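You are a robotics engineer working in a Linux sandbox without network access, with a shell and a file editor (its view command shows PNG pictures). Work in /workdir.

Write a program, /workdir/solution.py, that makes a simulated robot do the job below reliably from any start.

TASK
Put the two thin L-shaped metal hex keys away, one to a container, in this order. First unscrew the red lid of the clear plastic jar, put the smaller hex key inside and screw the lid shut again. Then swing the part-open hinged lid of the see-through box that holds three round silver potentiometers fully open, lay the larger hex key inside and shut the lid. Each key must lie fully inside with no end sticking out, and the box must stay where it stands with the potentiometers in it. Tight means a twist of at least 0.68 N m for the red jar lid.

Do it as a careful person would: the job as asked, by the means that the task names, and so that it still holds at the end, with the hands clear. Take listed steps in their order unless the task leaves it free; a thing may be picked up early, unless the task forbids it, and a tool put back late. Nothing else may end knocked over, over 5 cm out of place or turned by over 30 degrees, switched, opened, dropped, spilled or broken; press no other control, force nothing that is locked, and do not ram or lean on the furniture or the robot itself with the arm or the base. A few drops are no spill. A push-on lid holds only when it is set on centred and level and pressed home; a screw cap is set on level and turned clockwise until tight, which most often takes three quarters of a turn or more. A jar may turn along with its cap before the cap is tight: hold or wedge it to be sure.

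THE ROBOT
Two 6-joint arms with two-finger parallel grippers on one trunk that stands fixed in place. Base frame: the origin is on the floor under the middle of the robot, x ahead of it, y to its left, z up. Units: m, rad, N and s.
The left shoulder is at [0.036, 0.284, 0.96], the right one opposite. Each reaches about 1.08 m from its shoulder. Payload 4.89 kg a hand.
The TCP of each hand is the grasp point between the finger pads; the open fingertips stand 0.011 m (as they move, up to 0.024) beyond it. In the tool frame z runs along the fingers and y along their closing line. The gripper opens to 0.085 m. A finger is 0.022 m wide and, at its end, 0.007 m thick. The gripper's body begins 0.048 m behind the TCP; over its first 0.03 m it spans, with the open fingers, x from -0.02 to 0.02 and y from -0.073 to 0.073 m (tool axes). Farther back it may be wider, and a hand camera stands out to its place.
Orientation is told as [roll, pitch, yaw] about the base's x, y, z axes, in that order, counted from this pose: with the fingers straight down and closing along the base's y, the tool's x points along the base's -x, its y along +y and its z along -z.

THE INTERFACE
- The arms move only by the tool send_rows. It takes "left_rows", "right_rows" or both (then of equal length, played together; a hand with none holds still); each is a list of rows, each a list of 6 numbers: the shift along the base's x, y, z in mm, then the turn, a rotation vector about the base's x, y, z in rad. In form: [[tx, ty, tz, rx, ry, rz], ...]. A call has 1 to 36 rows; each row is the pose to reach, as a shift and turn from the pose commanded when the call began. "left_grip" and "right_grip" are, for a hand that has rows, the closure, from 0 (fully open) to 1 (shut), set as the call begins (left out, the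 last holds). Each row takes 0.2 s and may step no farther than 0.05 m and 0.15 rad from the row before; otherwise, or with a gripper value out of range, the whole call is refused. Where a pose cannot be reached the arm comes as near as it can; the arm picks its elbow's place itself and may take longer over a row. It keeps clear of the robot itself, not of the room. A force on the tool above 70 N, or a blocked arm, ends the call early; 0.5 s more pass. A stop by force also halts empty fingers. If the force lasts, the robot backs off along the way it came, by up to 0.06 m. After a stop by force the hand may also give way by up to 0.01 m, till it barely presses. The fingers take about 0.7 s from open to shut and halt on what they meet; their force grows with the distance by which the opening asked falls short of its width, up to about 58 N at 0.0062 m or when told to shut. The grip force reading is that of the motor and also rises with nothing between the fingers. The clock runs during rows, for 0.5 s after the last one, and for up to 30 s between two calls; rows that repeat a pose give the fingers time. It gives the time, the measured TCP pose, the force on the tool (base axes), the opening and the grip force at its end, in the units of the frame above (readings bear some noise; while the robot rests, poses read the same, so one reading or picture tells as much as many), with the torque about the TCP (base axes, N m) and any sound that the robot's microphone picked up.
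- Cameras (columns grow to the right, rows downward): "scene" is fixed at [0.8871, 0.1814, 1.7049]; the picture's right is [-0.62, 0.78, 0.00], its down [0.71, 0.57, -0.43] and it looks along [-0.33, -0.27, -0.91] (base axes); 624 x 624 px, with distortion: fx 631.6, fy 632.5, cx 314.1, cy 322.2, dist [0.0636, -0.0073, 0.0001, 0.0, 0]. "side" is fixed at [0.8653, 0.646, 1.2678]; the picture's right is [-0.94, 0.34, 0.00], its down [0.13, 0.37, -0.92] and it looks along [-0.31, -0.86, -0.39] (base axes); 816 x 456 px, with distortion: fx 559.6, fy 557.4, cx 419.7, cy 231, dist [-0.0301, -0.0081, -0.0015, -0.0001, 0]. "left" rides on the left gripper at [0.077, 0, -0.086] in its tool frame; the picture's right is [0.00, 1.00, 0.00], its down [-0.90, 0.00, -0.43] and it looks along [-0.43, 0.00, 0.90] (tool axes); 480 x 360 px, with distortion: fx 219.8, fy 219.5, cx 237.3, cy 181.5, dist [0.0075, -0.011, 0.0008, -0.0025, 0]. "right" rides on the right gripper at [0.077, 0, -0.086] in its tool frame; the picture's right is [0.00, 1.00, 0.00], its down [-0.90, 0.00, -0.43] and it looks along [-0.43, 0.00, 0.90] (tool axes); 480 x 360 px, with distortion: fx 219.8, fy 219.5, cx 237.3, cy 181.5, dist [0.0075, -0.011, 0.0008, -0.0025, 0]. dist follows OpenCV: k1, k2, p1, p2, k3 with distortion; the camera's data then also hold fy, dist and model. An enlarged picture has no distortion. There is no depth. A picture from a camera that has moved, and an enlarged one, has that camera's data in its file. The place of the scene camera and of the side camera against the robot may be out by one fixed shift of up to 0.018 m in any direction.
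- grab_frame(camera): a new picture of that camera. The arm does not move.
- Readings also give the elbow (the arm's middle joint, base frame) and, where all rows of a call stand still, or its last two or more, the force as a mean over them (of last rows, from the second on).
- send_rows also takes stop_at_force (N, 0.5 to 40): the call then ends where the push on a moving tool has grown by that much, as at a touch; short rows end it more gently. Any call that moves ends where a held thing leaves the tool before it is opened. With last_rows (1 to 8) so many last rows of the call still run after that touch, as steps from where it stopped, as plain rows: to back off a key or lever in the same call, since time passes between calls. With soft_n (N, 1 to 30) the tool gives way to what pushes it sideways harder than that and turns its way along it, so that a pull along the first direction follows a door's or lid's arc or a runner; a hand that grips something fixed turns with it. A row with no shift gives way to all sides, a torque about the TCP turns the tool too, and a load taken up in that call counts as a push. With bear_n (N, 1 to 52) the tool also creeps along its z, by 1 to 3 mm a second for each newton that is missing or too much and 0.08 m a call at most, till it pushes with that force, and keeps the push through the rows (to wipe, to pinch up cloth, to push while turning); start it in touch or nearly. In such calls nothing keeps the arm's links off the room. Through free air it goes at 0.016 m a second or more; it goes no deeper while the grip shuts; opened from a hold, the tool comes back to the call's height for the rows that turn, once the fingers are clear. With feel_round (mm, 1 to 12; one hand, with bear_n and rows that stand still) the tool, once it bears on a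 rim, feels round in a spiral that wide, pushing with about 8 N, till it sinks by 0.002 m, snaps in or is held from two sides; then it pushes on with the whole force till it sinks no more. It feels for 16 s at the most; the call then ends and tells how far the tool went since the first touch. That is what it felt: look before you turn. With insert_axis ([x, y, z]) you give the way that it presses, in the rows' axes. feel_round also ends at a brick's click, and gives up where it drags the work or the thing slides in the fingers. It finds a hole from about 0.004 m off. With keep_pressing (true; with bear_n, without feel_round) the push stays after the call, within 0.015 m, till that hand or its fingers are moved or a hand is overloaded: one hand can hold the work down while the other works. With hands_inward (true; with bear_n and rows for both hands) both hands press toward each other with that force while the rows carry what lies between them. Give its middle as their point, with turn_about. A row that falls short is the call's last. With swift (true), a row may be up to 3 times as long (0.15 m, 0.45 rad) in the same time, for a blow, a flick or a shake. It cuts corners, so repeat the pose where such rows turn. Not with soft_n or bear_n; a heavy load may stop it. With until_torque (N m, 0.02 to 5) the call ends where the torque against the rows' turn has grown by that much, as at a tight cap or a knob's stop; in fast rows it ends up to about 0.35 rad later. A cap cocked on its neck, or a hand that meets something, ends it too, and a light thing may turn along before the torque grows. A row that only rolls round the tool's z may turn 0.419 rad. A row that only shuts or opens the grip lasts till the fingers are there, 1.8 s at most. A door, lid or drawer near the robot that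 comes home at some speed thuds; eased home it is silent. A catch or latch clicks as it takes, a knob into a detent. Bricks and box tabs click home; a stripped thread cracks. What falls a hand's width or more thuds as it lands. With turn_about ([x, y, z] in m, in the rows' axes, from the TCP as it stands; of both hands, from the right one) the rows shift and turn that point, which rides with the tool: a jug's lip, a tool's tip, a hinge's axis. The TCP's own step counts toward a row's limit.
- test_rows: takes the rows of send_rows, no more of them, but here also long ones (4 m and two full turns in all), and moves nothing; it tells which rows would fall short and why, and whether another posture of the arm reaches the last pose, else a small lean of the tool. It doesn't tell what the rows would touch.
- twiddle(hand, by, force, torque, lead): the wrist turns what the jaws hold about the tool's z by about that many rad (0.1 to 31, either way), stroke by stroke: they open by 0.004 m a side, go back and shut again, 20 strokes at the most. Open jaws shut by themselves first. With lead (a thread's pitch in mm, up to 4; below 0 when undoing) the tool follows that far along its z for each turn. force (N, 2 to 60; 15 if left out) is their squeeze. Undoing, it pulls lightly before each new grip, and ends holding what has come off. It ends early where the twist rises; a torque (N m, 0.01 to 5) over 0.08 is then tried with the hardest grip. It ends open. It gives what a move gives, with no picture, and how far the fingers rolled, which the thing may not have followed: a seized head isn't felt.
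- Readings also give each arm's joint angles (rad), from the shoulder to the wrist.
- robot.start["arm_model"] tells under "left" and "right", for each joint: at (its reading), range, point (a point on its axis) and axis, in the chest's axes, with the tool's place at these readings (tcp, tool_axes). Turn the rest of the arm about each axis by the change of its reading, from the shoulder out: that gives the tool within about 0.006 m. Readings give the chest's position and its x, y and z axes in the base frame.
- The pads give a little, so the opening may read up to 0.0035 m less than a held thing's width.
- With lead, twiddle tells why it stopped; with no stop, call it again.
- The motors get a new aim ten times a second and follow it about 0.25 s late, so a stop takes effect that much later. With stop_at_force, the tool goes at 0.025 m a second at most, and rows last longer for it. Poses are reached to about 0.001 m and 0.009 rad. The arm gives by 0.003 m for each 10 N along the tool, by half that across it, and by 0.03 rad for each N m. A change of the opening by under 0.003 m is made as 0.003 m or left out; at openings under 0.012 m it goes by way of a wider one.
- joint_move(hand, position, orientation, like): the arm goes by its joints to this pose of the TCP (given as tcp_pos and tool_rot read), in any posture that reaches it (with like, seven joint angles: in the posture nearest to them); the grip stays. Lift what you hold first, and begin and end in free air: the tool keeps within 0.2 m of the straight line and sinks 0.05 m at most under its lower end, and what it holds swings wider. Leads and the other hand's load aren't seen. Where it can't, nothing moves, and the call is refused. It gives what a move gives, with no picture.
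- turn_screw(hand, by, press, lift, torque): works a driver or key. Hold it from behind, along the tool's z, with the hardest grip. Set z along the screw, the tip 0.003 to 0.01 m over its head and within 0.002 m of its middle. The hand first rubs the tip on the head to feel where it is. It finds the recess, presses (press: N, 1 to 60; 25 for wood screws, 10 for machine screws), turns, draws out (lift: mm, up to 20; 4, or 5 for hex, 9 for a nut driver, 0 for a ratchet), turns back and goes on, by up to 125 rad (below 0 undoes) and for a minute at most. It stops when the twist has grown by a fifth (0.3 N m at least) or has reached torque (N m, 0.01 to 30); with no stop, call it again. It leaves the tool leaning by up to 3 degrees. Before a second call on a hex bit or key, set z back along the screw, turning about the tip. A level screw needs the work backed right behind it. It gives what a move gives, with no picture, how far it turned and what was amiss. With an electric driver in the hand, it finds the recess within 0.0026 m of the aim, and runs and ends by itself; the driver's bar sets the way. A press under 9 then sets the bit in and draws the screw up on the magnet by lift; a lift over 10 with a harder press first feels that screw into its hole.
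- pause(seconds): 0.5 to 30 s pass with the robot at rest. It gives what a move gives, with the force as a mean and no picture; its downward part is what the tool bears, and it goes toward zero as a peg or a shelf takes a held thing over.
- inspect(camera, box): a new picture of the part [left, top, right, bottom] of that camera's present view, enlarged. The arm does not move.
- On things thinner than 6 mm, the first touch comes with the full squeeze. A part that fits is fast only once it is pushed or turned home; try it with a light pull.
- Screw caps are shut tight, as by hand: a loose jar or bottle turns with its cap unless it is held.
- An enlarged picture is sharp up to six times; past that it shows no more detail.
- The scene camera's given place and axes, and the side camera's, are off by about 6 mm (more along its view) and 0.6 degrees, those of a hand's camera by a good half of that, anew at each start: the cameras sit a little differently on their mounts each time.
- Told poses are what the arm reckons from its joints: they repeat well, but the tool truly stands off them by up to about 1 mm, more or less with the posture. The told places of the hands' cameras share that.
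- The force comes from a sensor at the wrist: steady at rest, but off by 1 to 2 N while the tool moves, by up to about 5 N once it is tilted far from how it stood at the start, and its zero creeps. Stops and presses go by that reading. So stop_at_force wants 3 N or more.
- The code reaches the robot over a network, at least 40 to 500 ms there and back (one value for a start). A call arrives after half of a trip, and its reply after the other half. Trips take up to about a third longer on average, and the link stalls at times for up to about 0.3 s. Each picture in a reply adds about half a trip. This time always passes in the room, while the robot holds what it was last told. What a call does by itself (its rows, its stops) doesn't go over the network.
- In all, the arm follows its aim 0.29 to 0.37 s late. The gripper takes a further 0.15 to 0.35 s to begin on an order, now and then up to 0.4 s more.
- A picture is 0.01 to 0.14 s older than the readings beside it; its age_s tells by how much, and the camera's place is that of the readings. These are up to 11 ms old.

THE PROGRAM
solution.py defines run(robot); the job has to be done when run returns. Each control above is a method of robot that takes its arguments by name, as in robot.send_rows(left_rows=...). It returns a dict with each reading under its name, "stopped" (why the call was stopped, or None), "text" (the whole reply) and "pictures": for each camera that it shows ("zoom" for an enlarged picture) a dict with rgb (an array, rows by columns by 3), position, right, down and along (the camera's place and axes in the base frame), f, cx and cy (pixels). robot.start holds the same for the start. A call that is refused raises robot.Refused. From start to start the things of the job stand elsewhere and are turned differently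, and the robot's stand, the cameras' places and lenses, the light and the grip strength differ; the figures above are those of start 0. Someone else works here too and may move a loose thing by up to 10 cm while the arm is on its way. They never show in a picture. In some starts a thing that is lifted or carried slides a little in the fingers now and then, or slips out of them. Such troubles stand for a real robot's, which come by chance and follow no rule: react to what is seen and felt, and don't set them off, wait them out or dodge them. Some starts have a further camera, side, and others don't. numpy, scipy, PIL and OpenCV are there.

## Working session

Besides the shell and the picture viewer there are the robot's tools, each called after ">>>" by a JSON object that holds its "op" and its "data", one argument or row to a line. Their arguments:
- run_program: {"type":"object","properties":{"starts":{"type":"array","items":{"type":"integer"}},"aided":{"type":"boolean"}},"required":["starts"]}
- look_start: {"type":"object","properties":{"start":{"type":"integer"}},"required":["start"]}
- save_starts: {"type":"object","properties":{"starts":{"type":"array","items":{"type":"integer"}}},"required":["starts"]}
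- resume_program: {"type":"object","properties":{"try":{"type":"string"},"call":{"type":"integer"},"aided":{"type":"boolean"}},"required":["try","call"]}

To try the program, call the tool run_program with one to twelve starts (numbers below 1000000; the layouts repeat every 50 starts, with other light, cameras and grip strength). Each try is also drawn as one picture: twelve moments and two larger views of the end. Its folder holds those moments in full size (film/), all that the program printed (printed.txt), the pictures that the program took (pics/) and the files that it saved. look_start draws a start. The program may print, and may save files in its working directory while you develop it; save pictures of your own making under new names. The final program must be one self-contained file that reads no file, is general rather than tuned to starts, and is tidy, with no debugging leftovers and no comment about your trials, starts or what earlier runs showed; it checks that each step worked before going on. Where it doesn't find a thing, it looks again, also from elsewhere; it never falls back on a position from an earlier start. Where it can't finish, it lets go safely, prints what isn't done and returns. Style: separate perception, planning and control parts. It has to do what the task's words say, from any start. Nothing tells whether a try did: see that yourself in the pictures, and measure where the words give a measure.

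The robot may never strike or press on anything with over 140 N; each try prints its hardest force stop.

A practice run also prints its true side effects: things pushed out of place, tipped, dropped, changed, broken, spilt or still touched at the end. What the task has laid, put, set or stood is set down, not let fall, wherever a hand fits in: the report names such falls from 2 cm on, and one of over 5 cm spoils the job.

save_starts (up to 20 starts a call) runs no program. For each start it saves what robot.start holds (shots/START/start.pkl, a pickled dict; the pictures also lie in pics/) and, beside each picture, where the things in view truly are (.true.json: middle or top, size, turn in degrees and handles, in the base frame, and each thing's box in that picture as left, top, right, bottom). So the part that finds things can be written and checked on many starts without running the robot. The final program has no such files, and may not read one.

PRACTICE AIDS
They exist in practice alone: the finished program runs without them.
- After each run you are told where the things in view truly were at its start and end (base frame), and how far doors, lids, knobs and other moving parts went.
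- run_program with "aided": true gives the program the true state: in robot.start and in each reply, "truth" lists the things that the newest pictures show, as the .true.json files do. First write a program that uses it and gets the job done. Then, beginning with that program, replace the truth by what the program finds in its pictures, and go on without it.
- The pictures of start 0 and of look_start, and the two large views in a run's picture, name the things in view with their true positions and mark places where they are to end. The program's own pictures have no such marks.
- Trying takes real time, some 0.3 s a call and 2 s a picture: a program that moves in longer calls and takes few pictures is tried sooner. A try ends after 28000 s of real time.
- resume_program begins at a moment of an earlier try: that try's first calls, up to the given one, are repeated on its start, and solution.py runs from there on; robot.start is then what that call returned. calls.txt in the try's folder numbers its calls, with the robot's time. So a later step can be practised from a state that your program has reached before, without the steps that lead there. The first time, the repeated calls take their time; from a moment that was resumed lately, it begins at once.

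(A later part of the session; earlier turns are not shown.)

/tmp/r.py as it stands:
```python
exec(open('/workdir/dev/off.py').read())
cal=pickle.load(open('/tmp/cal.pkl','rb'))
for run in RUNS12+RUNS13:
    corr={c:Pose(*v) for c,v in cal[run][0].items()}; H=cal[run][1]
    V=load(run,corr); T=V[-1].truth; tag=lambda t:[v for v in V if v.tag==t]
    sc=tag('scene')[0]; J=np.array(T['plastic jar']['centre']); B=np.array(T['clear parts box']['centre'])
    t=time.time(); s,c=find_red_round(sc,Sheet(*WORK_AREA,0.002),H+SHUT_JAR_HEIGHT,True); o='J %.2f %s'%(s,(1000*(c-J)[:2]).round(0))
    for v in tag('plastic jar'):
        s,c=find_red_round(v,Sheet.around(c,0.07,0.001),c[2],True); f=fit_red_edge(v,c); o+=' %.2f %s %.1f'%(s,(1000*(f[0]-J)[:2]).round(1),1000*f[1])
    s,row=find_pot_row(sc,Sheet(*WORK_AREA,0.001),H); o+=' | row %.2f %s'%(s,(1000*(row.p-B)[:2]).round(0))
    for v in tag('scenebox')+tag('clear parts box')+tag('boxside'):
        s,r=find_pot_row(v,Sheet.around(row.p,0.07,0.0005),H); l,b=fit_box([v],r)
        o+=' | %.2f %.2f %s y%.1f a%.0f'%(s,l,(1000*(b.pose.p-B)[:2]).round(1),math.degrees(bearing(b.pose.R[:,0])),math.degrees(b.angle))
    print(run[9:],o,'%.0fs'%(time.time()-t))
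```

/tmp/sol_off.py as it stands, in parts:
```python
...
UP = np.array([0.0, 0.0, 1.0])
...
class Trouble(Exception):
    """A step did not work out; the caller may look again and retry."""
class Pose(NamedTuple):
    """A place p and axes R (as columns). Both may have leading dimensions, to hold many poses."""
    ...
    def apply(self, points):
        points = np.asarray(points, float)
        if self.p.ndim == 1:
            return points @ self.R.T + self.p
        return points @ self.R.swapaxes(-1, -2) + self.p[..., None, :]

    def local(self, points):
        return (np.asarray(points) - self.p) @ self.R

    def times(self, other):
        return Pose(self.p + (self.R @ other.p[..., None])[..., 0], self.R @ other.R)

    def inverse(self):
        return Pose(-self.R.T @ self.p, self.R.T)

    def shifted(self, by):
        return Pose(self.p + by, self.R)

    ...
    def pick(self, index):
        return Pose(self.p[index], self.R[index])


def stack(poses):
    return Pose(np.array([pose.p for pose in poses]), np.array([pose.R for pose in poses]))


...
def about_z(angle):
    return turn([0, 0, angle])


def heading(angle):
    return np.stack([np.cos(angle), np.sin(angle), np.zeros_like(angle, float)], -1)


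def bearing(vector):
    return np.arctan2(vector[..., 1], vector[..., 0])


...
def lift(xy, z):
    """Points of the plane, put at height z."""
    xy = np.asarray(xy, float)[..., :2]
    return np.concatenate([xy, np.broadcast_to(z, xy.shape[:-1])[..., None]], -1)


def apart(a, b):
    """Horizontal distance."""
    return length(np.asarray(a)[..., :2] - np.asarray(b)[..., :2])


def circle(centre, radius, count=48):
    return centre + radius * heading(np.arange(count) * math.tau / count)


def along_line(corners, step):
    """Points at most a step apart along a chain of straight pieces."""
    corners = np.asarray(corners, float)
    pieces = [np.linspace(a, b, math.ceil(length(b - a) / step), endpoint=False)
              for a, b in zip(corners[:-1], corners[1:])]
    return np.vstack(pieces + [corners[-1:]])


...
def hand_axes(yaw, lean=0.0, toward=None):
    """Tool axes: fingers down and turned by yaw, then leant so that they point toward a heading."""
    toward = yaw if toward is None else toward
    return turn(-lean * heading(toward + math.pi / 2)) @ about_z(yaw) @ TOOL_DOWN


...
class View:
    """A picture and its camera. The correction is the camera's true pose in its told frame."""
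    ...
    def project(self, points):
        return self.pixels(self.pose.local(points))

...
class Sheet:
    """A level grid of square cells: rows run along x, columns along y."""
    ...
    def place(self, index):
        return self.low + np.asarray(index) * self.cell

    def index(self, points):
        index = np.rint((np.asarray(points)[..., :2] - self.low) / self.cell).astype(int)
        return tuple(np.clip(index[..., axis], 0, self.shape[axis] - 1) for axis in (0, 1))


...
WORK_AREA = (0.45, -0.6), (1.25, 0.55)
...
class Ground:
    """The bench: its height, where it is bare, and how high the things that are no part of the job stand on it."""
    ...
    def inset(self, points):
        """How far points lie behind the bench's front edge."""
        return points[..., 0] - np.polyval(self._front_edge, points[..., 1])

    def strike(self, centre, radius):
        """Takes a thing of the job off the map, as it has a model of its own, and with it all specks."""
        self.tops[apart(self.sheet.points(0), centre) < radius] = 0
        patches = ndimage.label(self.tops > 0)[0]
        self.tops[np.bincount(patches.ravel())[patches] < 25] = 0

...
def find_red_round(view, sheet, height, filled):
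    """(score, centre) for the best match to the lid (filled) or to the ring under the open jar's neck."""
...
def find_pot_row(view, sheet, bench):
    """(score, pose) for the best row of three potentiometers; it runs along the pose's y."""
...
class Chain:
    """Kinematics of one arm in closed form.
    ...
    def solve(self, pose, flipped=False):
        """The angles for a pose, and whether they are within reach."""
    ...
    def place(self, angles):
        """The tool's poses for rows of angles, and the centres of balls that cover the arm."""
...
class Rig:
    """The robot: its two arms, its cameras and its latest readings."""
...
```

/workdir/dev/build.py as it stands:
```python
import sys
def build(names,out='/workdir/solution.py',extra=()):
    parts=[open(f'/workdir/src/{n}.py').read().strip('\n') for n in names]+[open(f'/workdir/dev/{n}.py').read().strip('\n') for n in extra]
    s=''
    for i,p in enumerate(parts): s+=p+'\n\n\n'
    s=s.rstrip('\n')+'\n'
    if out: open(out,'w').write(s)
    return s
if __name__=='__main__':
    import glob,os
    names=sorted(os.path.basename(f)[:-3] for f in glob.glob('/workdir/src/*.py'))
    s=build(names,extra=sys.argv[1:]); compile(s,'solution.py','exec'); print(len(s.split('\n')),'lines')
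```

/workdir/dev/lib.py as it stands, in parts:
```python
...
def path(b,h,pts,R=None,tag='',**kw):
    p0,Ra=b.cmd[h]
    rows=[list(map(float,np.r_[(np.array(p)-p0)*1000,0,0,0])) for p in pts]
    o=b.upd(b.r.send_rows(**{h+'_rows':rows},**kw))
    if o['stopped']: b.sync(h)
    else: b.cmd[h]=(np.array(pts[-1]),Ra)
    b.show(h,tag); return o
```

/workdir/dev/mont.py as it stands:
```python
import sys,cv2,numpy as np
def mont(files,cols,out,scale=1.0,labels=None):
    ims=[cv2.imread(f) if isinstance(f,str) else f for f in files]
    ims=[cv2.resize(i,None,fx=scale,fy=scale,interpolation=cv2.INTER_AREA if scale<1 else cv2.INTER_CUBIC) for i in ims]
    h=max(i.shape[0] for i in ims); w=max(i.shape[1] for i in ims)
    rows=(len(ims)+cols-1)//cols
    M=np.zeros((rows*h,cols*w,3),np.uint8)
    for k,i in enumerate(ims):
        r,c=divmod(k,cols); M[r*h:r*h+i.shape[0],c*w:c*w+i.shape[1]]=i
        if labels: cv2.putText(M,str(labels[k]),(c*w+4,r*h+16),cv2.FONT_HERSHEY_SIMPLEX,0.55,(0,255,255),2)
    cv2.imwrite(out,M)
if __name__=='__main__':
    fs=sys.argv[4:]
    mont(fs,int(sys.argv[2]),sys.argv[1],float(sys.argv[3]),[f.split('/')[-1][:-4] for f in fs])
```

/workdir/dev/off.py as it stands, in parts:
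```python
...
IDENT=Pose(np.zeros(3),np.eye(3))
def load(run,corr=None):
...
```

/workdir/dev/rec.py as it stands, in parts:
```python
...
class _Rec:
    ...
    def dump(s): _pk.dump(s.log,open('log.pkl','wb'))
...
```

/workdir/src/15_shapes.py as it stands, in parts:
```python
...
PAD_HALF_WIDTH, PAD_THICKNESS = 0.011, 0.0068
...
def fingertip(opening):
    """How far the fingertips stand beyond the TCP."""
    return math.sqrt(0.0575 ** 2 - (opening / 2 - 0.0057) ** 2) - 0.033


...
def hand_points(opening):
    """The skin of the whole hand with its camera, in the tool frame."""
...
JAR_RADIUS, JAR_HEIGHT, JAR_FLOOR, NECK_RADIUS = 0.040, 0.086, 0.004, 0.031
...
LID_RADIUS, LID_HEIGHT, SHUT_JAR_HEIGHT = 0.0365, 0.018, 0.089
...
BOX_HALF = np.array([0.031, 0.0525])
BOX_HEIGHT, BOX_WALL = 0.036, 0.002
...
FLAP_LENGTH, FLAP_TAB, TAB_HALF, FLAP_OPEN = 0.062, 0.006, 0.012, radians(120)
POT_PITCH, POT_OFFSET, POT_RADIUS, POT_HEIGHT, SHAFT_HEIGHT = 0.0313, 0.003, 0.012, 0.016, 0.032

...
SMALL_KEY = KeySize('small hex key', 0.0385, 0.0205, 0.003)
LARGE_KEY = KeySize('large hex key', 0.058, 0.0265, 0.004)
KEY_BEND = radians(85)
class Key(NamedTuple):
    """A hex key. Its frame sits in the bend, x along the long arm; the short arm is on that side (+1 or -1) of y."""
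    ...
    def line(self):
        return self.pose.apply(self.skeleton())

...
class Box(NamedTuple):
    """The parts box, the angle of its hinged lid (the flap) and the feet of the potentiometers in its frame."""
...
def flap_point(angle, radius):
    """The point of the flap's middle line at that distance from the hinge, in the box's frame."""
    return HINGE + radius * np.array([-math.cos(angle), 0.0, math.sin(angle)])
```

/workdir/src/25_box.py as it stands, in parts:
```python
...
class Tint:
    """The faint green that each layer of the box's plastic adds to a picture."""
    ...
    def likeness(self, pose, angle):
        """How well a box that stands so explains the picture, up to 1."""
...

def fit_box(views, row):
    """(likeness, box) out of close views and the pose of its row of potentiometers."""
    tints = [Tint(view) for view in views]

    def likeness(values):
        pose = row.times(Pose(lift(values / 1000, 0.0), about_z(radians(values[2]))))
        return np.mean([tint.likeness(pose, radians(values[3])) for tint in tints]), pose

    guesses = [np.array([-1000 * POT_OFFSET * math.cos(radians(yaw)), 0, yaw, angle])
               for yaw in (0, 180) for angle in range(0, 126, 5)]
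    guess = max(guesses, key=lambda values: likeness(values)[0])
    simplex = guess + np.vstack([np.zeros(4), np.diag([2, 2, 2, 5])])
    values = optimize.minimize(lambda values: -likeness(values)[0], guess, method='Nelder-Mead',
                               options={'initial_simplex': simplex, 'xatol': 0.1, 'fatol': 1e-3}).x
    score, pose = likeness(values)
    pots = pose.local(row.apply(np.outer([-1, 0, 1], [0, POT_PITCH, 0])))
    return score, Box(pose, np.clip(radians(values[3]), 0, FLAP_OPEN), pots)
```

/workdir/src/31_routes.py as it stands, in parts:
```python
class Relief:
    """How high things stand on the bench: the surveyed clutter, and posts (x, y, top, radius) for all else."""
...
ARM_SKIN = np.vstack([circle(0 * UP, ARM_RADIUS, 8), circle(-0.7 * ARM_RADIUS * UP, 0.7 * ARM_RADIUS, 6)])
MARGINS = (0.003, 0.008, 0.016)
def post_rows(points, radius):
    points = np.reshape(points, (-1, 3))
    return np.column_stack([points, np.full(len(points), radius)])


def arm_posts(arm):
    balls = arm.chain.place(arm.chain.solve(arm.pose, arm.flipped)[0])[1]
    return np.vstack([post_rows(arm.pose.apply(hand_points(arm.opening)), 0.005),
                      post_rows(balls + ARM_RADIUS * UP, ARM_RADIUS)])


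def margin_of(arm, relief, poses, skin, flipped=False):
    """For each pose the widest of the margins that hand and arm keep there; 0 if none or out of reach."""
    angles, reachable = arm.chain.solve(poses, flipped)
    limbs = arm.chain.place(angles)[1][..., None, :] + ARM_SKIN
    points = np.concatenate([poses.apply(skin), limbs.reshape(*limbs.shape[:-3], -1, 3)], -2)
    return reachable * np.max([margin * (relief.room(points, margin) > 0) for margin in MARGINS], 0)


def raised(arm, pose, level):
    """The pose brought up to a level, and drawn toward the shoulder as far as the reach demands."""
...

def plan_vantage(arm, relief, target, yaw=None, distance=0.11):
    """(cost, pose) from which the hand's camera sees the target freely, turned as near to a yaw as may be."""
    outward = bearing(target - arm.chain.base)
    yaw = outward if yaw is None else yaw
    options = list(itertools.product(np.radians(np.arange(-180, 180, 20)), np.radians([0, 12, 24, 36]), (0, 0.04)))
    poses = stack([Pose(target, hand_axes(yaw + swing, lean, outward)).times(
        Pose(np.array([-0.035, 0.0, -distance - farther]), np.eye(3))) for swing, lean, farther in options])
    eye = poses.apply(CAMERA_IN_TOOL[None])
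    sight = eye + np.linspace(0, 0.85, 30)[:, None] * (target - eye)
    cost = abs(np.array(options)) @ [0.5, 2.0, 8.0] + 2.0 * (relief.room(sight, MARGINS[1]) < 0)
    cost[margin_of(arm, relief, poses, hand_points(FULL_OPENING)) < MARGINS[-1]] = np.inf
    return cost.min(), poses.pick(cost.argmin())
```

```bash
cd /workdir && python - <<'EOF'
s=open('/workdir/src/25_box.py').read()
a=s.index('def fit_box')
s=s[:a]+'''def fit_box(view, row):
    """(likeness, box) out of a close view and the pose of its row of potentiometers."""
    tint = Tint(view)

    def placed(values):
        """Shift in mm, turn and flap angle in degrees."""
        return row.times(Pose(lift(values / 1000, 0.0), about_z(radians(values[2])))), radians(values[3])

    def misfit(values):
        return -tint.likeness(*placed(values))

    places = [(-1000 * POT_OFFSET, 0, 0), (1000 * POT_OFFSET, 0, 180)]
    for _ in range(2):
        guess = min((np.r_[place, angle] for place in places for angle in np.arange(0, 125, 2.5)), key=misfit)
        simplex = guess + np.vstack([np.zeros(4), np.diag([1.5, 1.5, 1.5, 3])])
        fit = optimize.minimize(misfit, guess, method='Nelder-Mead',
                                options={'initial_simplex': simplex, 'xatol': 0.1, 'fatol': 1e-3})
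        places = [fit.x[:3]]
    pose, angle = placed(fit.x)
    pots = pose.local(row.apply(np.outer([-1, 0, 1], [0, POT_PITCH, 0])))
    return -fit.fun, Box(pose, np.clip(angle, 0, FLAP_OPEN), pots)
'''
open('/workdir/src/25_box.py','w').write(s)
EOF
sed -i 's/fit_box(\[v\],r)/fit_box(v,r)/' /tmp/r.py; timeout 550 python -u /tmp/r.py | sed 's/J.*| row/row/; s/\[[^]]*\]//g'
```

```text
8 row 0.62  | 0.80 0.77  y-0.1 a49 | 0.63 0.68  y-1.1 a48 | 0.72 0.69  y-0.2 a49 6s
10 row 0.57  | 0.73 0.77  y-0.4 a48 | 0.67 0.58  y-0.1 a49 | 0.82 0.59  y-0.2 a49 6s
22 row 0.51  | 0.73 0.77  y-0.3 a49 | 0.61 0.56  y-0.4 a49 | 0.77 0.64  y-0.2 a49 6s
26 row 0.70  | 0.84 0.77  y0.1 a49 | 0.54 0.67  y0.0 a49 | 0.85 0.70  y0.0 a49 6s
43 row 0.71  | 0.84 0.69  y-0.4 a49 | 0.60 0.67  y-0.1 a49 | 0.86 0.71  y-0.0 a49 6s
47 row 0.65  | 0.82 0.71  y-0.1 a49 | 0.60 0.66  y-0.2 a49 | 0.84 0.67  y-0.1 a49 6s
15 row 0.67  | 0.83 0.68  y-0.3 a49 | 0.84 0.73  y0.1 a49 | 0.85 0.70  y-0.0 a49 6s
48 row 0.53  | 0.69 0.66  y0.1 a50 | 0.57 0.68  y-0.1 a49 | 0.84 0.71  y0.0 a49 6s
36 row 0.56  | 0.77 0.70  y-0.5 a49 | 0.59 0.62  y-0.3 a49 | 0.85 0.62  y-0.2 a49 6s
11 row 0.70  | 0.87 0.74  y-0.4 a49 | 0.71 0.68  y-0.1 a49 | 0.75 0.65  y-0.0 a49 6s
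17 row 0.71  | 0.84 0.68  y-0.2 a50 | 0.63 0.62  y-0.6 a49 | 0.82 0.65  y0.0 a49 6s
25 row 0.48  | 0.65 0.60  y0.0 a50 | 0.74 0.67  y-0.2 a49 | 0.75 0.67  y0.1 a50 6s
3 row 0.73  | 0.85 0.76  y0.2 a50 | 0.59 0.57  y-0.1 a49 | 0.82 0.57  y0.2 a49 6s
27 row 0.64  | 0.80 0.77  y-0.4 a49 | 0.71 0.52  y0.3 a49 | 0.79 0.55  y0.3 a49 6s
33 row 0.75  | 0.87 0.71  y-0.2 a49 | 0.60 0.58  y-0.4 a49 | 0.83 0.60  y-0.0 a49 6s
20 row 0.63  | 0.78 0.70  y0.1 a49 | 0.62 0.61  y-0.1 a49 | 0.83 0.64  y-0.1 a49 6s
42 row 0.31  | 0.62 0.75  y-0.3 a50 | 0.61 0.64  y-0.2 a49 | 0.81 0.69  y-0.3 a49 6s
45 row 0.60  | 0.80 0.77  y0.2 a50 5s
```

```bash
cd /workdir && cat > /tmp/r4.py <<'EOF'
exec(open('/workdir/dev/off.py').read())
import json
o=[]
for s in range(60):
    st=pickle.load(open(f'shots/{s}/start.pkl','rb')); T={}
    for f in glob.glob(f'shots/{s}/pics/*.true.json'):
        for t in json.load(open(f))['things']: T[t['name']]=t
    v=View('scene',st['pictures']['scene'],IDENT); H=0.86
    J=np.array(T['plastic jar']['centre']); B=np.array(T['clear parts box']['centre'])
    a,c=find_red_round(v,Sheet(*WORK_AREA,0.002),H+SHUT_JAR_HEIGHT,True)
    b,row=find_pot_row(v,Sheet(*WORK_AREA,0.001),H)
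    m=min(min(p.min(),(v.size-p).min()) for p in [v.project(np.array(T[n]['centre'])) for n in('small hex key','large hex key','plastic jar','clear parts box')])
    o.append('%2d J%.2f %2.0f B%.2f %2.0f m%3.0f'%(s,a,1000*apart(c,J),b,1000*apart(row.p,B),m))
for i in range(0,60,4): print(' | '.join(o[i:i+4]))
EOF
timeout 570 python -u /tmp/r4.py
```

```text
 0 J0.76 14 B0.75 16 m 99 |  1 J0.76 22 B0.56 26 m149 |  2 J0.74  6 B0.67  4 m155 |  3 J0.98 16 B0.75 14 m 92
 4 J0.71  8 B0.69  6 m123 |  5 J0.99 16 B0.61 19 m 84 |  6 J0.98 22 B0.68 23 m 70 |  7 J0.92 23 B0.70 22 m122
 8 J0.98 10 B0.63 10 m118 |  9 J0.99 13 B0.70 11 m 94 | 10 J0.70 20 B0.59 24 m162 | 11 J0.77 28 B0.70 22 m105
12 J0.97 13 B0.70 19 m 91 | 13 J0.85 17 B0.73 21 m 97 | 14 J0.99 14 B0.56 12 m 93 | 15 J0.98 20 B0.67 20 m112
16 J0.99  8 B0.64  9 m 80 | 17 J0.95 12 B0.72 10 m 78 | 18 J0.97 20 B0.68 22 m137 | 19 J0.65 15 B0.72 13 m 60
20 J0.97 20 B0.64 16 m113 | 21 J0.99 14 B0.42 11 m 79 | 22 J0.83  6 B0.53  7 m133 | 23 J0.91  6 B0.59  6 m121
24 J0.84 16 B0.75 15 m100 | 25 J0.97 10 B0.50  9 m 75 | 26 J0.99 15 B0.68 15 m143 | 27 J0.78 15 B0.65  8 m167
28 J0.97 22 B0.67 20 m 90 | 29 J0.97 14 B0.69 13 m121 | 30 J0.69 22 B0.40 22 m128 | 31 J0.93 23 B0.72 22 m 93
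32 J0.69 18 B0.70 21 m182 | 33 J0.94 14 B0.77 18 m 98 | 34 J0.96 11 B0.68 13 m140 | 35 J0.98  3 B0.68  7 m108
36 J0.66 16 B0.55 16 m184 | 37 J0.76  7 B0.65 11 m 76 | 38 J0.98 20 B0.65 20 m 97 | 39 J1.00 11 B0.59  8 m 95
40 J0.74 24 B0.75 21 m 60 | 41 J0.69 27 B0.73 26 m 64 | 42 J0.83 13 B0.33  9 m121 | 43 J0.68 24 B0.72 24 m159
44 J0.98 16 B0.61 14 m 98 | 45 J0.96  6 B0.60  7 m 79 | 46 J0.68 26 B0.32 27 m132 | 47 J0.98 12 B0.66 12 m 96
48 J0.97  9 B0.55 12 m 72 | 49 J0.97 17 B0.57 18 m153 | 50 J0.70 14 B0.76 18 m 68 | 51 J0.95 13 B0.71 14 m 87
52 J0.92  9 B0.63 16 m189 | 53 J0.97  4 B0.52  7 m 94 | 54 J0.71 13 B0.48  8 m130 | 55 J0.98 12 B0.60  9 m121
56 J0.75 16 B0.47 12 m123 | 57 J0.94 14 B0.53 15 m 72 | 58 J0.99  8 B0.40 11 m 75 | 59 J0.97 18 B0.70 15 m 99
```

```bash
cd /workdir && grep -v "^\[\]" runs/009_start0/printed.txt | cut -c1-130 | sed -n 8,62p | awk '{ if ($0 ~ /^\[/) printf "\n%s", substr($0,1,100); else if ($0 ~ /lid/) printf " lid=%s", $NF; else printf " box=%s %s %s %s %s", $4,$5,$6,$7,$8 }'; echo; cat runs/008_start0/calls.txt | cut -c1-200 | tail -12
```

```text
[21.1]  left p=[0.7841 0.0299 0.9341] rpy=[  0.  -49.9  -0.1] F=[-2.9, -2.2, -2.0] T=[0.17, -0.45, 0 lid=49.7 box=[0.82, 0.03, 0.878] -90.0 0
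[22.9] 60 left p=[0.8007 0.0301 0.9484] rpy=[  0. -50.   0.] F=[-3.4, -2.6, -2.5] T=[0.2, -0.55, 0.3 lid=60.6 box=[0.82, 0.03, 0.878] -90.0 0
[24.9] 90 left p=[0.8269 0.0305 0.9559] rpy=[  0.  -49.9   0. ] F=[-3.2, -2.6, -2.2] T=[0.19, -0.5,  lid=91.5 box=[0.82, 0.03, 0.878] -90.0 0
[26.5] 110 left p=[0.8446 0.03   0.9529] rpy=[  0.  -49.9  -0.1] F=[-2.9, -2.4, -2.2] T=[0.18, -0.48 lid=111.6 box=[0.82, 0.03, 0.878] -90.0 0
[27.5] 115 left p=[0.8487 0.0297 0.9509] rpy=[  0. -50.   0.] F=[-2.8, -2.5, -2.0] T=[0.19, -0.45, 0 lid=116.9 box=[0.82, 0.03, 0.878] -90.0 0
[28.5] 118 left p=[0.851  0.0304 0.9501] rpy=[  0. -50.   0.] F=[-2.8, -2.7, -2.4] T=[0.2, -0.51, 0. lid=119.4 box=[0.82, 0.03, 0.878] -90.0 0
[29.5] 121 left p=[0.8537 0.0299 0.9489] rpy=[  0. -50.   0.] F=[-3.1, -2.5, -2.2] T=[0.18, -0.48, 0 lid=120.0 box=[0.821, 0.03, 0.879] -90.0 2
[30.6] 124 left p=[0.8561 0.0299 0.9472] rpy=[  0. -50.   0.] F=[-3.1, -2.4, -2.0] T=[0.2, -0.47, 0. lid=120.0 box=[0.821, 0.03, 0.88] -90.0 4
[31.5] 127 left p=[0.8581 0.0303 0.945 ] rpy=[  0. -50.   0.] F=[-3.3, -2.7, -2.0] T=[0.2, -0.53, 0. lid=120.0 box=[0.822, 0.03, 0.881] -90.0 6
[33.7]  left p=[0.8159 0.0295 0.9952] rpy=[  0. -50.   0.] F=[-2.7, -2.5, -2.6] T=[0.21, -0.5, 0.34] lid=120.0 box=[0.82, 0.03, 0.878] -90.0 0
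[36.1]  left p=[0.7199 0.0903 1.0682] rpy=[-0.1 -0.2  0.1] F=[-0.2, 0.0, 0.6] T=[0.06, 0.01, 0.01] w
[37.8]  left p=[0.7897 0.0296 1.0277] rpy=[0.2 0.  0.1] F=[-0.2, -0.6, 0.7] T=[0.08, -0.02, 0.03] w=
[41.7]  left p=[0.8301 0.0798 1.0282] rpy=[ -0.2 -15.  -89.7] F=[-1.2, 1.1, 0.5] T=[-0.11, -0.15, 0.
[45.8]  left p=[0.76   0.0299 1.0281] rpy=[-0.1  0.1  0.1] F=[-0.1, -0.2, 0.3] T=[0.04, -0.01, 0.02]
[47.6]  left p=[0.8827 0.0304 1.0145] rpy=[-0.1 -8.7  0. ] F=[-0.5, -0.7, -0.4] T=[0.11, -0.06, 0.03
[49.6]  left p=[0.8823 0.0301 0.9652] rpy=[ 0.  -8.6  0. ] F=[-0.9, -0.6, -0.1] T=[0.1, -0.12, 0.03] lid=120.0 box=[0.824, 0.03, 0.883] -90.0 11
[50.9] 115 left p=[0.8667 0.0305 0.9741] rpy=[ 0.  -8.6  0.1] F=[-0.4, -0.6, -0.6] T=[0.09, -0.06, 0 lid=120.0 box=[0.82, 0.03, 0.878] -90.0 0
[52.1] 100 left p=[0.8494 0.0307 0.9788] rpy=[ 0.  -8.6  0.1] F=[0.0, -0.7, -0.5] T=[0.12, 0.01, 0.0 lid=120.0 box=[0.82, 0.03, 0.878] -90.0 0
[53.7] 80 left p=[0.8263 0.0306 0.9795] rpy=[ 0.  -8.6  0.1] F=[-0.4, -0.3, -0.7] T=[0.06, -0.06, 0. lid=120.0 box=[0.82, 0.03, 0.878] -90.0 0
[55.7] 50 left p=[0.7998 0.0306 0.9677] rpy=[-0.1 -8.6  0. ] F=[-0.3, -0.6, -0.1] T=[0.1, -0.03, 0.0 lid=120.0 box=[0.82, 0.03, 0.878] -90.0 0
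[57.6] 20 left p=[0.7827 0.0305 0.9434] rpy=[ 0.  -8.6  0. ] F=[-0.5, -0.4, -0.3] T=[0.05, -0.07, 0. lid=120.0 box=[0.82, 0.03, 0.878] -90.0 0
[58.6] 10 left p=[0.7803 0.03   0.9343] rpy=[ 0.  -8.6  0. ] F=[-0.3, -0.8, -0.1] T=[0.14, -0.04, 0. lid=120.0
38 81.0 s send_rows
39 83.2 s send_rows
40 87.4 s send_rows
41 89.7 s send_rows
42 91.7 s send_rows
43 93.9 s send_rows
44 97.6 s send_rows
45 99.2 s pause
46 100.8 s send_rows
47 102.0 s send_rows
48 103.2 s send_rows
49 104.4 s send_rows
```

```bash
cd /workdir && python - <<'EOF'
s=open('/workdir/src/31_routes.py').read()
s=s.replace('''    limbs = arm.chain.place(angles)[1][..., None, :] + ARM_SKIN
    points = np.concatenate([poses.apply(skin), limbs.reshape(*limbs.shape[:-3], -1, 3)], -2)
    return reachable * np.max([margin * (relief.room(points, margin) > 0) for margin in MARGINS], 0)
''','''    limbs = arm.chain.place(angles)[1][..., None, :] + ARM_SKIN
    limbs = limbs.reshape(*limbs.shape[:-3], -1, 3)
    reachable &= limbs[..., 2].min(-1) > relief.ground.height + MARGINS[-1]
    points = np.concatenate([poses.apply(skin), limbs], -2)
    return reachable * np.max([margin * (relief.room(points, margin) > 0) for margin in MARGINS], 0)
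''')
s=s.replace("distance=0.11):","distance=0.11):").replace("np.array([-0.035, 0.0, -distance - farther])","np.array([-0.06, 0.0, -distance - farther])")
open('/workdir/src/31_routes.py','w').write(s)
EOF
cat > src/32_layout.py <<'EOF'
class Layout:
    """Where the things of the job stand on the bench, as last seen."""

    def __init__(self, ground):
        self.ground = ground
        self.jar, self.jar_shut, self.lid, self.box, self.keys = None, True, None, None, {}

    def _jar_posts(self):
        if self.jar_shut:
            return post_rows(self.jar + SHUT_JAR_HEIGHT * UP, JAR_RADIUS)
        wall = (JAR_RADIUS - NECK_RADIUS) / 2
        return post_rows(circle(self.jar + JAR_HEIGHT * UP, NECK_RADIUS + wall, 90), wall)

    def _box_posts(self, flap):
        pose, angle, pots = self.box
        corners = (BOX_HALF - BOX_WALL / 2) * np.array([(-1, -1), (1, -1), (1, 1), (-1, 1), (-1, -1)])
        posts = [post_rows(pose.apply(along_line(lift(corners, BOX_HEIGHT), 0.002)), BOX_WALL / 2),
                 post_rows(pose.apply(pots + POT_HEIGHT * UP), POT_RADIUS),
                 post_rows(pose.apply(pots + SHAFT_HEIGHT * UP), SHAFT_RADIUS)]
        for radius in np.arange(0, FLAP_LENGTH + FLAP_TAB, 0.003) if flap else ():
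            half = np.array([0, BOX_HALF[1] if radius < FLAP_LENGTH + 0.002 else TAB_HALF, 0])
            middle = flap_point(angle, radius) + 0.002 * UP
            posts.append(post_rows(pose.apply(along_line([middle - half, middle + half], 0.003)), 0.002))
        return np.vstack(posts)

    def posts(self, without=()):
        """Posts for all known things but those named: 'jar', 'lid', 'flap' or a key's size."""
        posts = [np.zeros((0, 4))]
        if self.jar is not None and 'jar' not in without:
            posts.append(self._jar_posts())
        if self.lid is not None and 'lid' not in without:
            posts.append(post_rows(self.lid + LID_HEIGHT * UP, LID_RADIUS))
        if self.box is not None:
            posts.append(self._box_posts('flap' not in without))
        posts += [post_rows(key.line() + size.thick / 2 * UP, size.thick / 2)
                  for size, key in self.keys.items() if size not in without]
        return np.vstack(posts)

    def relief(self, without=(), arms=()):
        return Relief(self.ground, np.vstack([self.posts(without)] + [arm_posts(arm) for arm in arms]))


def plan_free_spots(relief, arms, near, clearance):
    """Places on the bare bench that the arms reach from straight above: those with room and near by come first."""
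    ground = relief.ground
    spots = ground.sheet.points(ground.height)
    free = ground.bare & (ground.inset(spots) > 0.01) & (relief.room(spots[..., None, :], MARGINS[0]) > 0)
    room = ndimage.distance_transform_edt(free) * ground.sheet.cell
    spots, room = spots[::3, ::3][room[::3, ::3] > clearance], room[::3, ::3][room[::3, ::3] > clearance]
    cost = apart(spots, near) - 3 * np.minimum(room, clearance + 0.035)
    for arm, rise in itertools.product(arms, (0.02, 0.2)):
        axes = np.broadcast_to(hand_axes(0.0), (len(spots), 3, 3))
        cost[arm.chain.solve(Pose(spots + rise * UP, axes))[0][:, 2] < 2 * Chain.LEAST_BEND] = np.inf
    if not np.isfinite(cost).any():
        raise Trouble('no free place on the bench')
    return spots[np.argsort(cost)[:np.isfinite(cost).sum()]]
EOF
cat > src/33_keyplans.py <<'EOF'
# ======================================================================================
# Planning: taking a key and letting it go
# ======================================================================================

class Grasp(NamedTuple):
    """The hand's pose at a key that lies on the bench, and that key in the tool frame."""
    cost: float
    arm: object
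    pose: Pose
    opening: float
    held: Key

    @property
    def in_sight(self):
        """Does the key's bend stand out on the side of the hand's camera?"""
        return self.held.pose.p[0] > 0


class Vessel(NamedTuple):
    """A container to the planner: its frame, how far from the middle a key may go, and its floor and rim heights."""
    pose: Pose
    spread: tuple
    floor: float
    rim: float


def jar_vessel(foot):
    return Vessel(Pose(foot, np.eye(3)), (0.012, 0.012), JAR_FLOOR, JAR_HEIGHT)


def box_vessel(box):
    return Vessel(box.pose, (0.016, 0.024), BOX_WALL, BOX_HEIGHT)


def margin_cost(margin):
    return np.where(margin > 0, 0.005 / np.maximum(margin, MARGINS[0]), np.inf)


def grips(key):
    """(cost, pose) of each way to pinch one arm of the key with the fingertips on the bench, leaning along that arm."""
    thick, tip = key.size.thick, fingertip(key.size.thick)
    limbs = (0.0, key.size.long), (key.side * KEY_BEND, key.size.short)
    for (angle, reach), (other_angle, _) in zip(limbs, limbs[::-1]):
        way, other_way = (key.pose.R @ heading(a) for a in (angle, other_angle))
        other_limb = key.pose.p + np.outer([0, 0.012], other_way)
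        for station, lean, flip in itertools.product(np.arange(0.01, reach - 0.002, 0.004),
                                                     np.radians([0, 10, -10, 18, -18, 26, -26, 34, -34]), (0, math.pi)):
            axes = hand_axes(bearing(way) + flip, lean, bearing(way))
            lowest = np.array([-PAD_HALF_WIDTH * np.sign(axes[2, 0].round(3)), 0, tip])
            contact = key.pose.p + station * way
            pose = Pose(contact - thick / 2 * UP - axes @ lowest, axes)
            beside, _, beyond = pose.local(other_limb).T
            if ((abs(beside) > PAD_HALF_WIDTH + 0.0055) | (beyond > tip + thick / 2 + 0.002)).all():
                overhang = max(0.0, station + PAD_HALF_WIDTH / 2 - reach)
                yield 1.0 * (lean != 0) + 2 * abs(lean) + 40 * apart(contact, key.middle) + 150 * overhang, pose


def plan_grasps(arms, relief, key):
    """The grasps of a key that are free and within reach, the best first."""
    costs, poses = zip(*grips(key))
    poses, grasps = stack(poses), []
    for arm, opening in itertools.product(arms, (0.02, 0.012)):
        skin = hand_points(opening)
        margin = np.minimum(*(margin_of(arm, relief, poses.shifted(rise * UP), skin) for rise in (0.0, HOVER)))
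        total = costs + margin_cost(margin) + 0.6 * (opening < 0.02) + 2 * apart(poses.p, arm.chain.base)
        grasps += [Grasp(total[index], arm, poses.pick(index), opening,
                         key._replace(pose=poses.pick(index).inverse().times(key.pose)))
                   for index in np.flatnonzero(margin)]
    return sorted(grasps, key=lambda grasp: grasp.cost)


def release_opening(size):
    return size.thick + 0.006


def plan_release(arm, relief, held, vessel):
    """(cost, pose) that lets the held key go as low in the vessel as the hand fits in, with room all round."""
    outward = bearing(vessel.pose.p - arm.chain.base)
    bench, key_points, hand = vessel.pose.p[2], held.line(), hand_points(release_opening(held.size))
    options = list(itertools.product(np.radians(np.arange(-180, 180, 10)), np.radians([0, 8, 16, 24])))
    axes = np.array([hand_axes(outward + yaw, lean, outward) for yaw, lean in options])
    shifts = Sheet(-np.array(vessel.spread), vessel.spread, 0.002).points(0.0).reshape(-1, 3)
    places = vessel.pose.apply(shifts)[:, None] - axes @ held.middle
    poses = Pose(places.reshape(-1, 3), np.tile(axes, (len(shifts), 1, 1)))
    cost = np.tile(abs(np.array(options)) @ [0.1, 1.5], len(shifts))

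    def rise(poses, points, margin):
        return np.maximum(-relief.room(poses.apply(points), margin), vessel.floor + RELEASE_GAP)

    inside = np.flatnonzero(rise(poses, key_points, held.size.thick / 2 + 0.003) < vessel.rim - 0.004)
    poses, cost = poses.pick(inside), cost[inside]
    near = hand[hand[:, 2] > -0.097]
    rises = [np.maximum(rise(poses, near, margin), rise(poses, key_points, held.size.thick / 2 + 2 * margin) - 2 * margin)
             for margin in (0.0015, 0.003)]
    poses, cost = poses.shifted(rises[0][:, None] * UP), cost + 50 * (rises[0] + rises[1]) - 100 * vessel.floor
    cost[rises[0] > vessel.rim] = np.inf
    for index in np.argsort(cost)[:min(400, np.isfinite(cost).sum())]:
        pose = poses.pick(index)
        above = pose.shifted((vessel.rim + 0.015 - rises[0][index]) * UP)
        if margin_of(arm, relief, stack([pose, above]), hand[hand[:, 2] < -0.08]).all():
            return cost[index], pose
    return np.inf, None
EOF
python - <<'EOF'
s=open('/workdir/src/15_shapes.py').read()
s=s.replace("POT_PITCH, POT_OFFSET, POT_RADIUS, POT_HEIGHT, SHAFT_HEIGHT = 0.0313, 0.003, 0.012, 0.016, 0.032","POT_PITCH, POT_OFFSET, POT_RADIUS, POT_HEIGHT = 0.0313, 0.003, 0.012, 0.016\nSHAFT_RADIUS, SHAFT_HEIGHT = 0.004, 0.032")
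open('/workdir/src/15_shapes.py','w').write(s)
s=open('/workdir/src/33_keyplans.py').read()
s=s.replace("class Grasp(","HOVER, RELEASE_GAP = 0.025, 0.004\n\n\nclass Grasp(",1)
open('/workdir/src/33_keyplans.py','w').write(s)
EOF
cat > dev/world.py <<'EOF'
# offline world for planner tests: truth layouts + a recorded ground shifted along
exec(open('/workdir/dev/off.py').read())
import json,copy
def base_ground():
    if os.path.exists('/tmp/ground.pkl'): 
        d=pickle.load(open('/tmp/ground.pkl','rb')); g=Ground.__new__(Ground); g.__dict__.update(d); g.sheet=Sheet(*WORK_AREA,0.004); return g
    cal=pickle.load(open('/tmp/cal.pkl','rb')); run='013_start33'
    corr={c:Pose(*v) for c,v in cal[run][0].items()}
    V=load(run,corr); S=[v for v in V if v.tag=='survey']; g=Ground((S[0:2],S[3:5],S[5:7]),cal[run][1])
    g.strike(np.array([0.82,-0.17]),0.06); g.strike(np.array([0.82,0.03]),0.08); g.height=0.86; g.bare|=(g.tops==0)&(apart(g.sheet.points(0),[0.82,-0.07])<0.18)&(g.inset(g.sheet.points(0))>0)&(g.sheet.points(0)[...,0]<0.92)
    d=dict(g.__dict__); d.pop('sheet'); d['_front_edge']=tuple(d['_front_edge']); pickle.dump(d,open('/tmp/ground.pkl','wb')); return g
G0=base_ground()
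class FakeRobot:
    def __init__(s,st): s.start=st
def world(s):
    st=pickle.load(open(f'/workdir/shots/{s}/start.pkl','rb')); T={}
    for f in glob.glob(f'/workdir/shots/{s}/pics/*.true.json'):
        for t in json.load(open(f))['things']: T[t['name']]=t
    J=lift(T['plastic jar']['centre'],0.86); d=J[:2]-[0.82,-0.17]
    g=copy.copy(G0); sh=np.round(d/0.004).astype(int); g.tops=np.roll(G0.tops,sh,(0,1)); g.bare=np.roll(G0.bare,sh,(0,1)); g._front_edge=(0,G0._front_edge[1]+d[0]); g.tops[:30]=0
    L=Layout(g); L.jar=J; L.box=Box(Pose(lift(T['clear parts box']['centre'],0.86),np.eye(3)),radians(49.7),np.array([[0.003,y,0] for y in(-POT_PITCH,0,POT_PITCH)]))
    for size,off in((SMALL_KEY,(14.5,6.5)),(LARGE_KEY,(22.7,8))):
        t=T[size.name]; R=about_z(radians(t['yaw']+147)); L.keys[size]=Key(size,1,Pose(lift(np.array(t['centre'])-R@np.array([*off,0])/1000,0.86+size.thick/2),R))
    return Rig(FakeRobot(st)),L
EOF
cat > /tmp/g.py <<'EOF'
exec(open('/workdir/dev/world.py').read())
def lean(p): return math.degrees(math.acos(min(1,-p.R[2,2])))
for s in map(int,sys.argv[1:]):
    rig,L=world(s); o=''
    for size in(SMALL_KEY,LARGE_KEY):
        t=time.time()
        if size is SMALL_KEY: L.jar_shut=False; ves=jar_vessel(L.jar)
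        else: L.jar_shut=True; L.keys.pop(SMALL_KEY); L.box=L.box._replace(angle=FLAP_OPEN); ves=box_vessel(L.box)
        rel=L.relief([size]); gs=plan_grasps(rig.arms.values(),rel,L.keys[size]); o+=' | n%3d'%len(gs)
        vs=[g for g in gs if g.in_sight]
        for g in gs[:1]+vs[:1]: o+=' %s c%.1f l%2.0f s%d'%(g.arm.side[0],g.cost,lean(g.pose),g.in_sight)
        if vs:
            g=vs[0]; c,p=plan_release(g.arm,rel,g.held,ves)
            if p is None: o+=' NO RELEASE'
            else:
                k=g.held._replace(pose=p.times(g.held.pose)); o+=' rel c%.1f l%2.0f h%.0f-%.0f at %s y%.0f'%(c,lean(p),1000*(k.line()[:,2].min()-0.86),1000*(k.line()[:,2].max()-0.86),(1000*ves.pose.local(k.pose.p)[:2]).round(0),math.degrees(bearing(k.pose.R[:,0])))
        o+=' %.1fs'%(time.time()-t)
    print(s,o)
EOF
python /tmp/g.py 0 1 10 22
```

```text
0  | n132 r c2.5 l 0 s1 r c2.5 l 0 s1 rel c5.1 l 8 h49-55 at [ -9. -14.] y48 0.4s | n684 l c2.0 l 0 s1 l c2.0 l 0 s1 rel c3.5 l 0 h36-36 at [-10.  20.] y-87 0.3s
1  | n176 r c2.9 l 0 s1 r c2.9 l 0 s1 rel c7.8 l24 h64-81 at [-1. 19.] y-119 0.4s | n840 l c2.1 l 0 s1 l c2.1 l 0 s1 rel c3.8 l 8 h34-37 at [-5. 21.] y-99 0.3s
10  | n 16 r c4.7 l26 s1 r c4.7 l26 s1 rel c4.8 l 0 h40-57 at [-12.  -7.] y17 0.5s | n148 l c4.2 l10 s1 l c4.2 l10 s1 rel c3.4 l 0 h30-40 at [-14.  18.] y-86 0.3s
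22  | n  0 0.1s | n336 l c2.5 l 0 s1 l c2.5 l 0 s1 rel c3.5 l 0 h36-36 at [-10.  42.] y-86 0.3s
```

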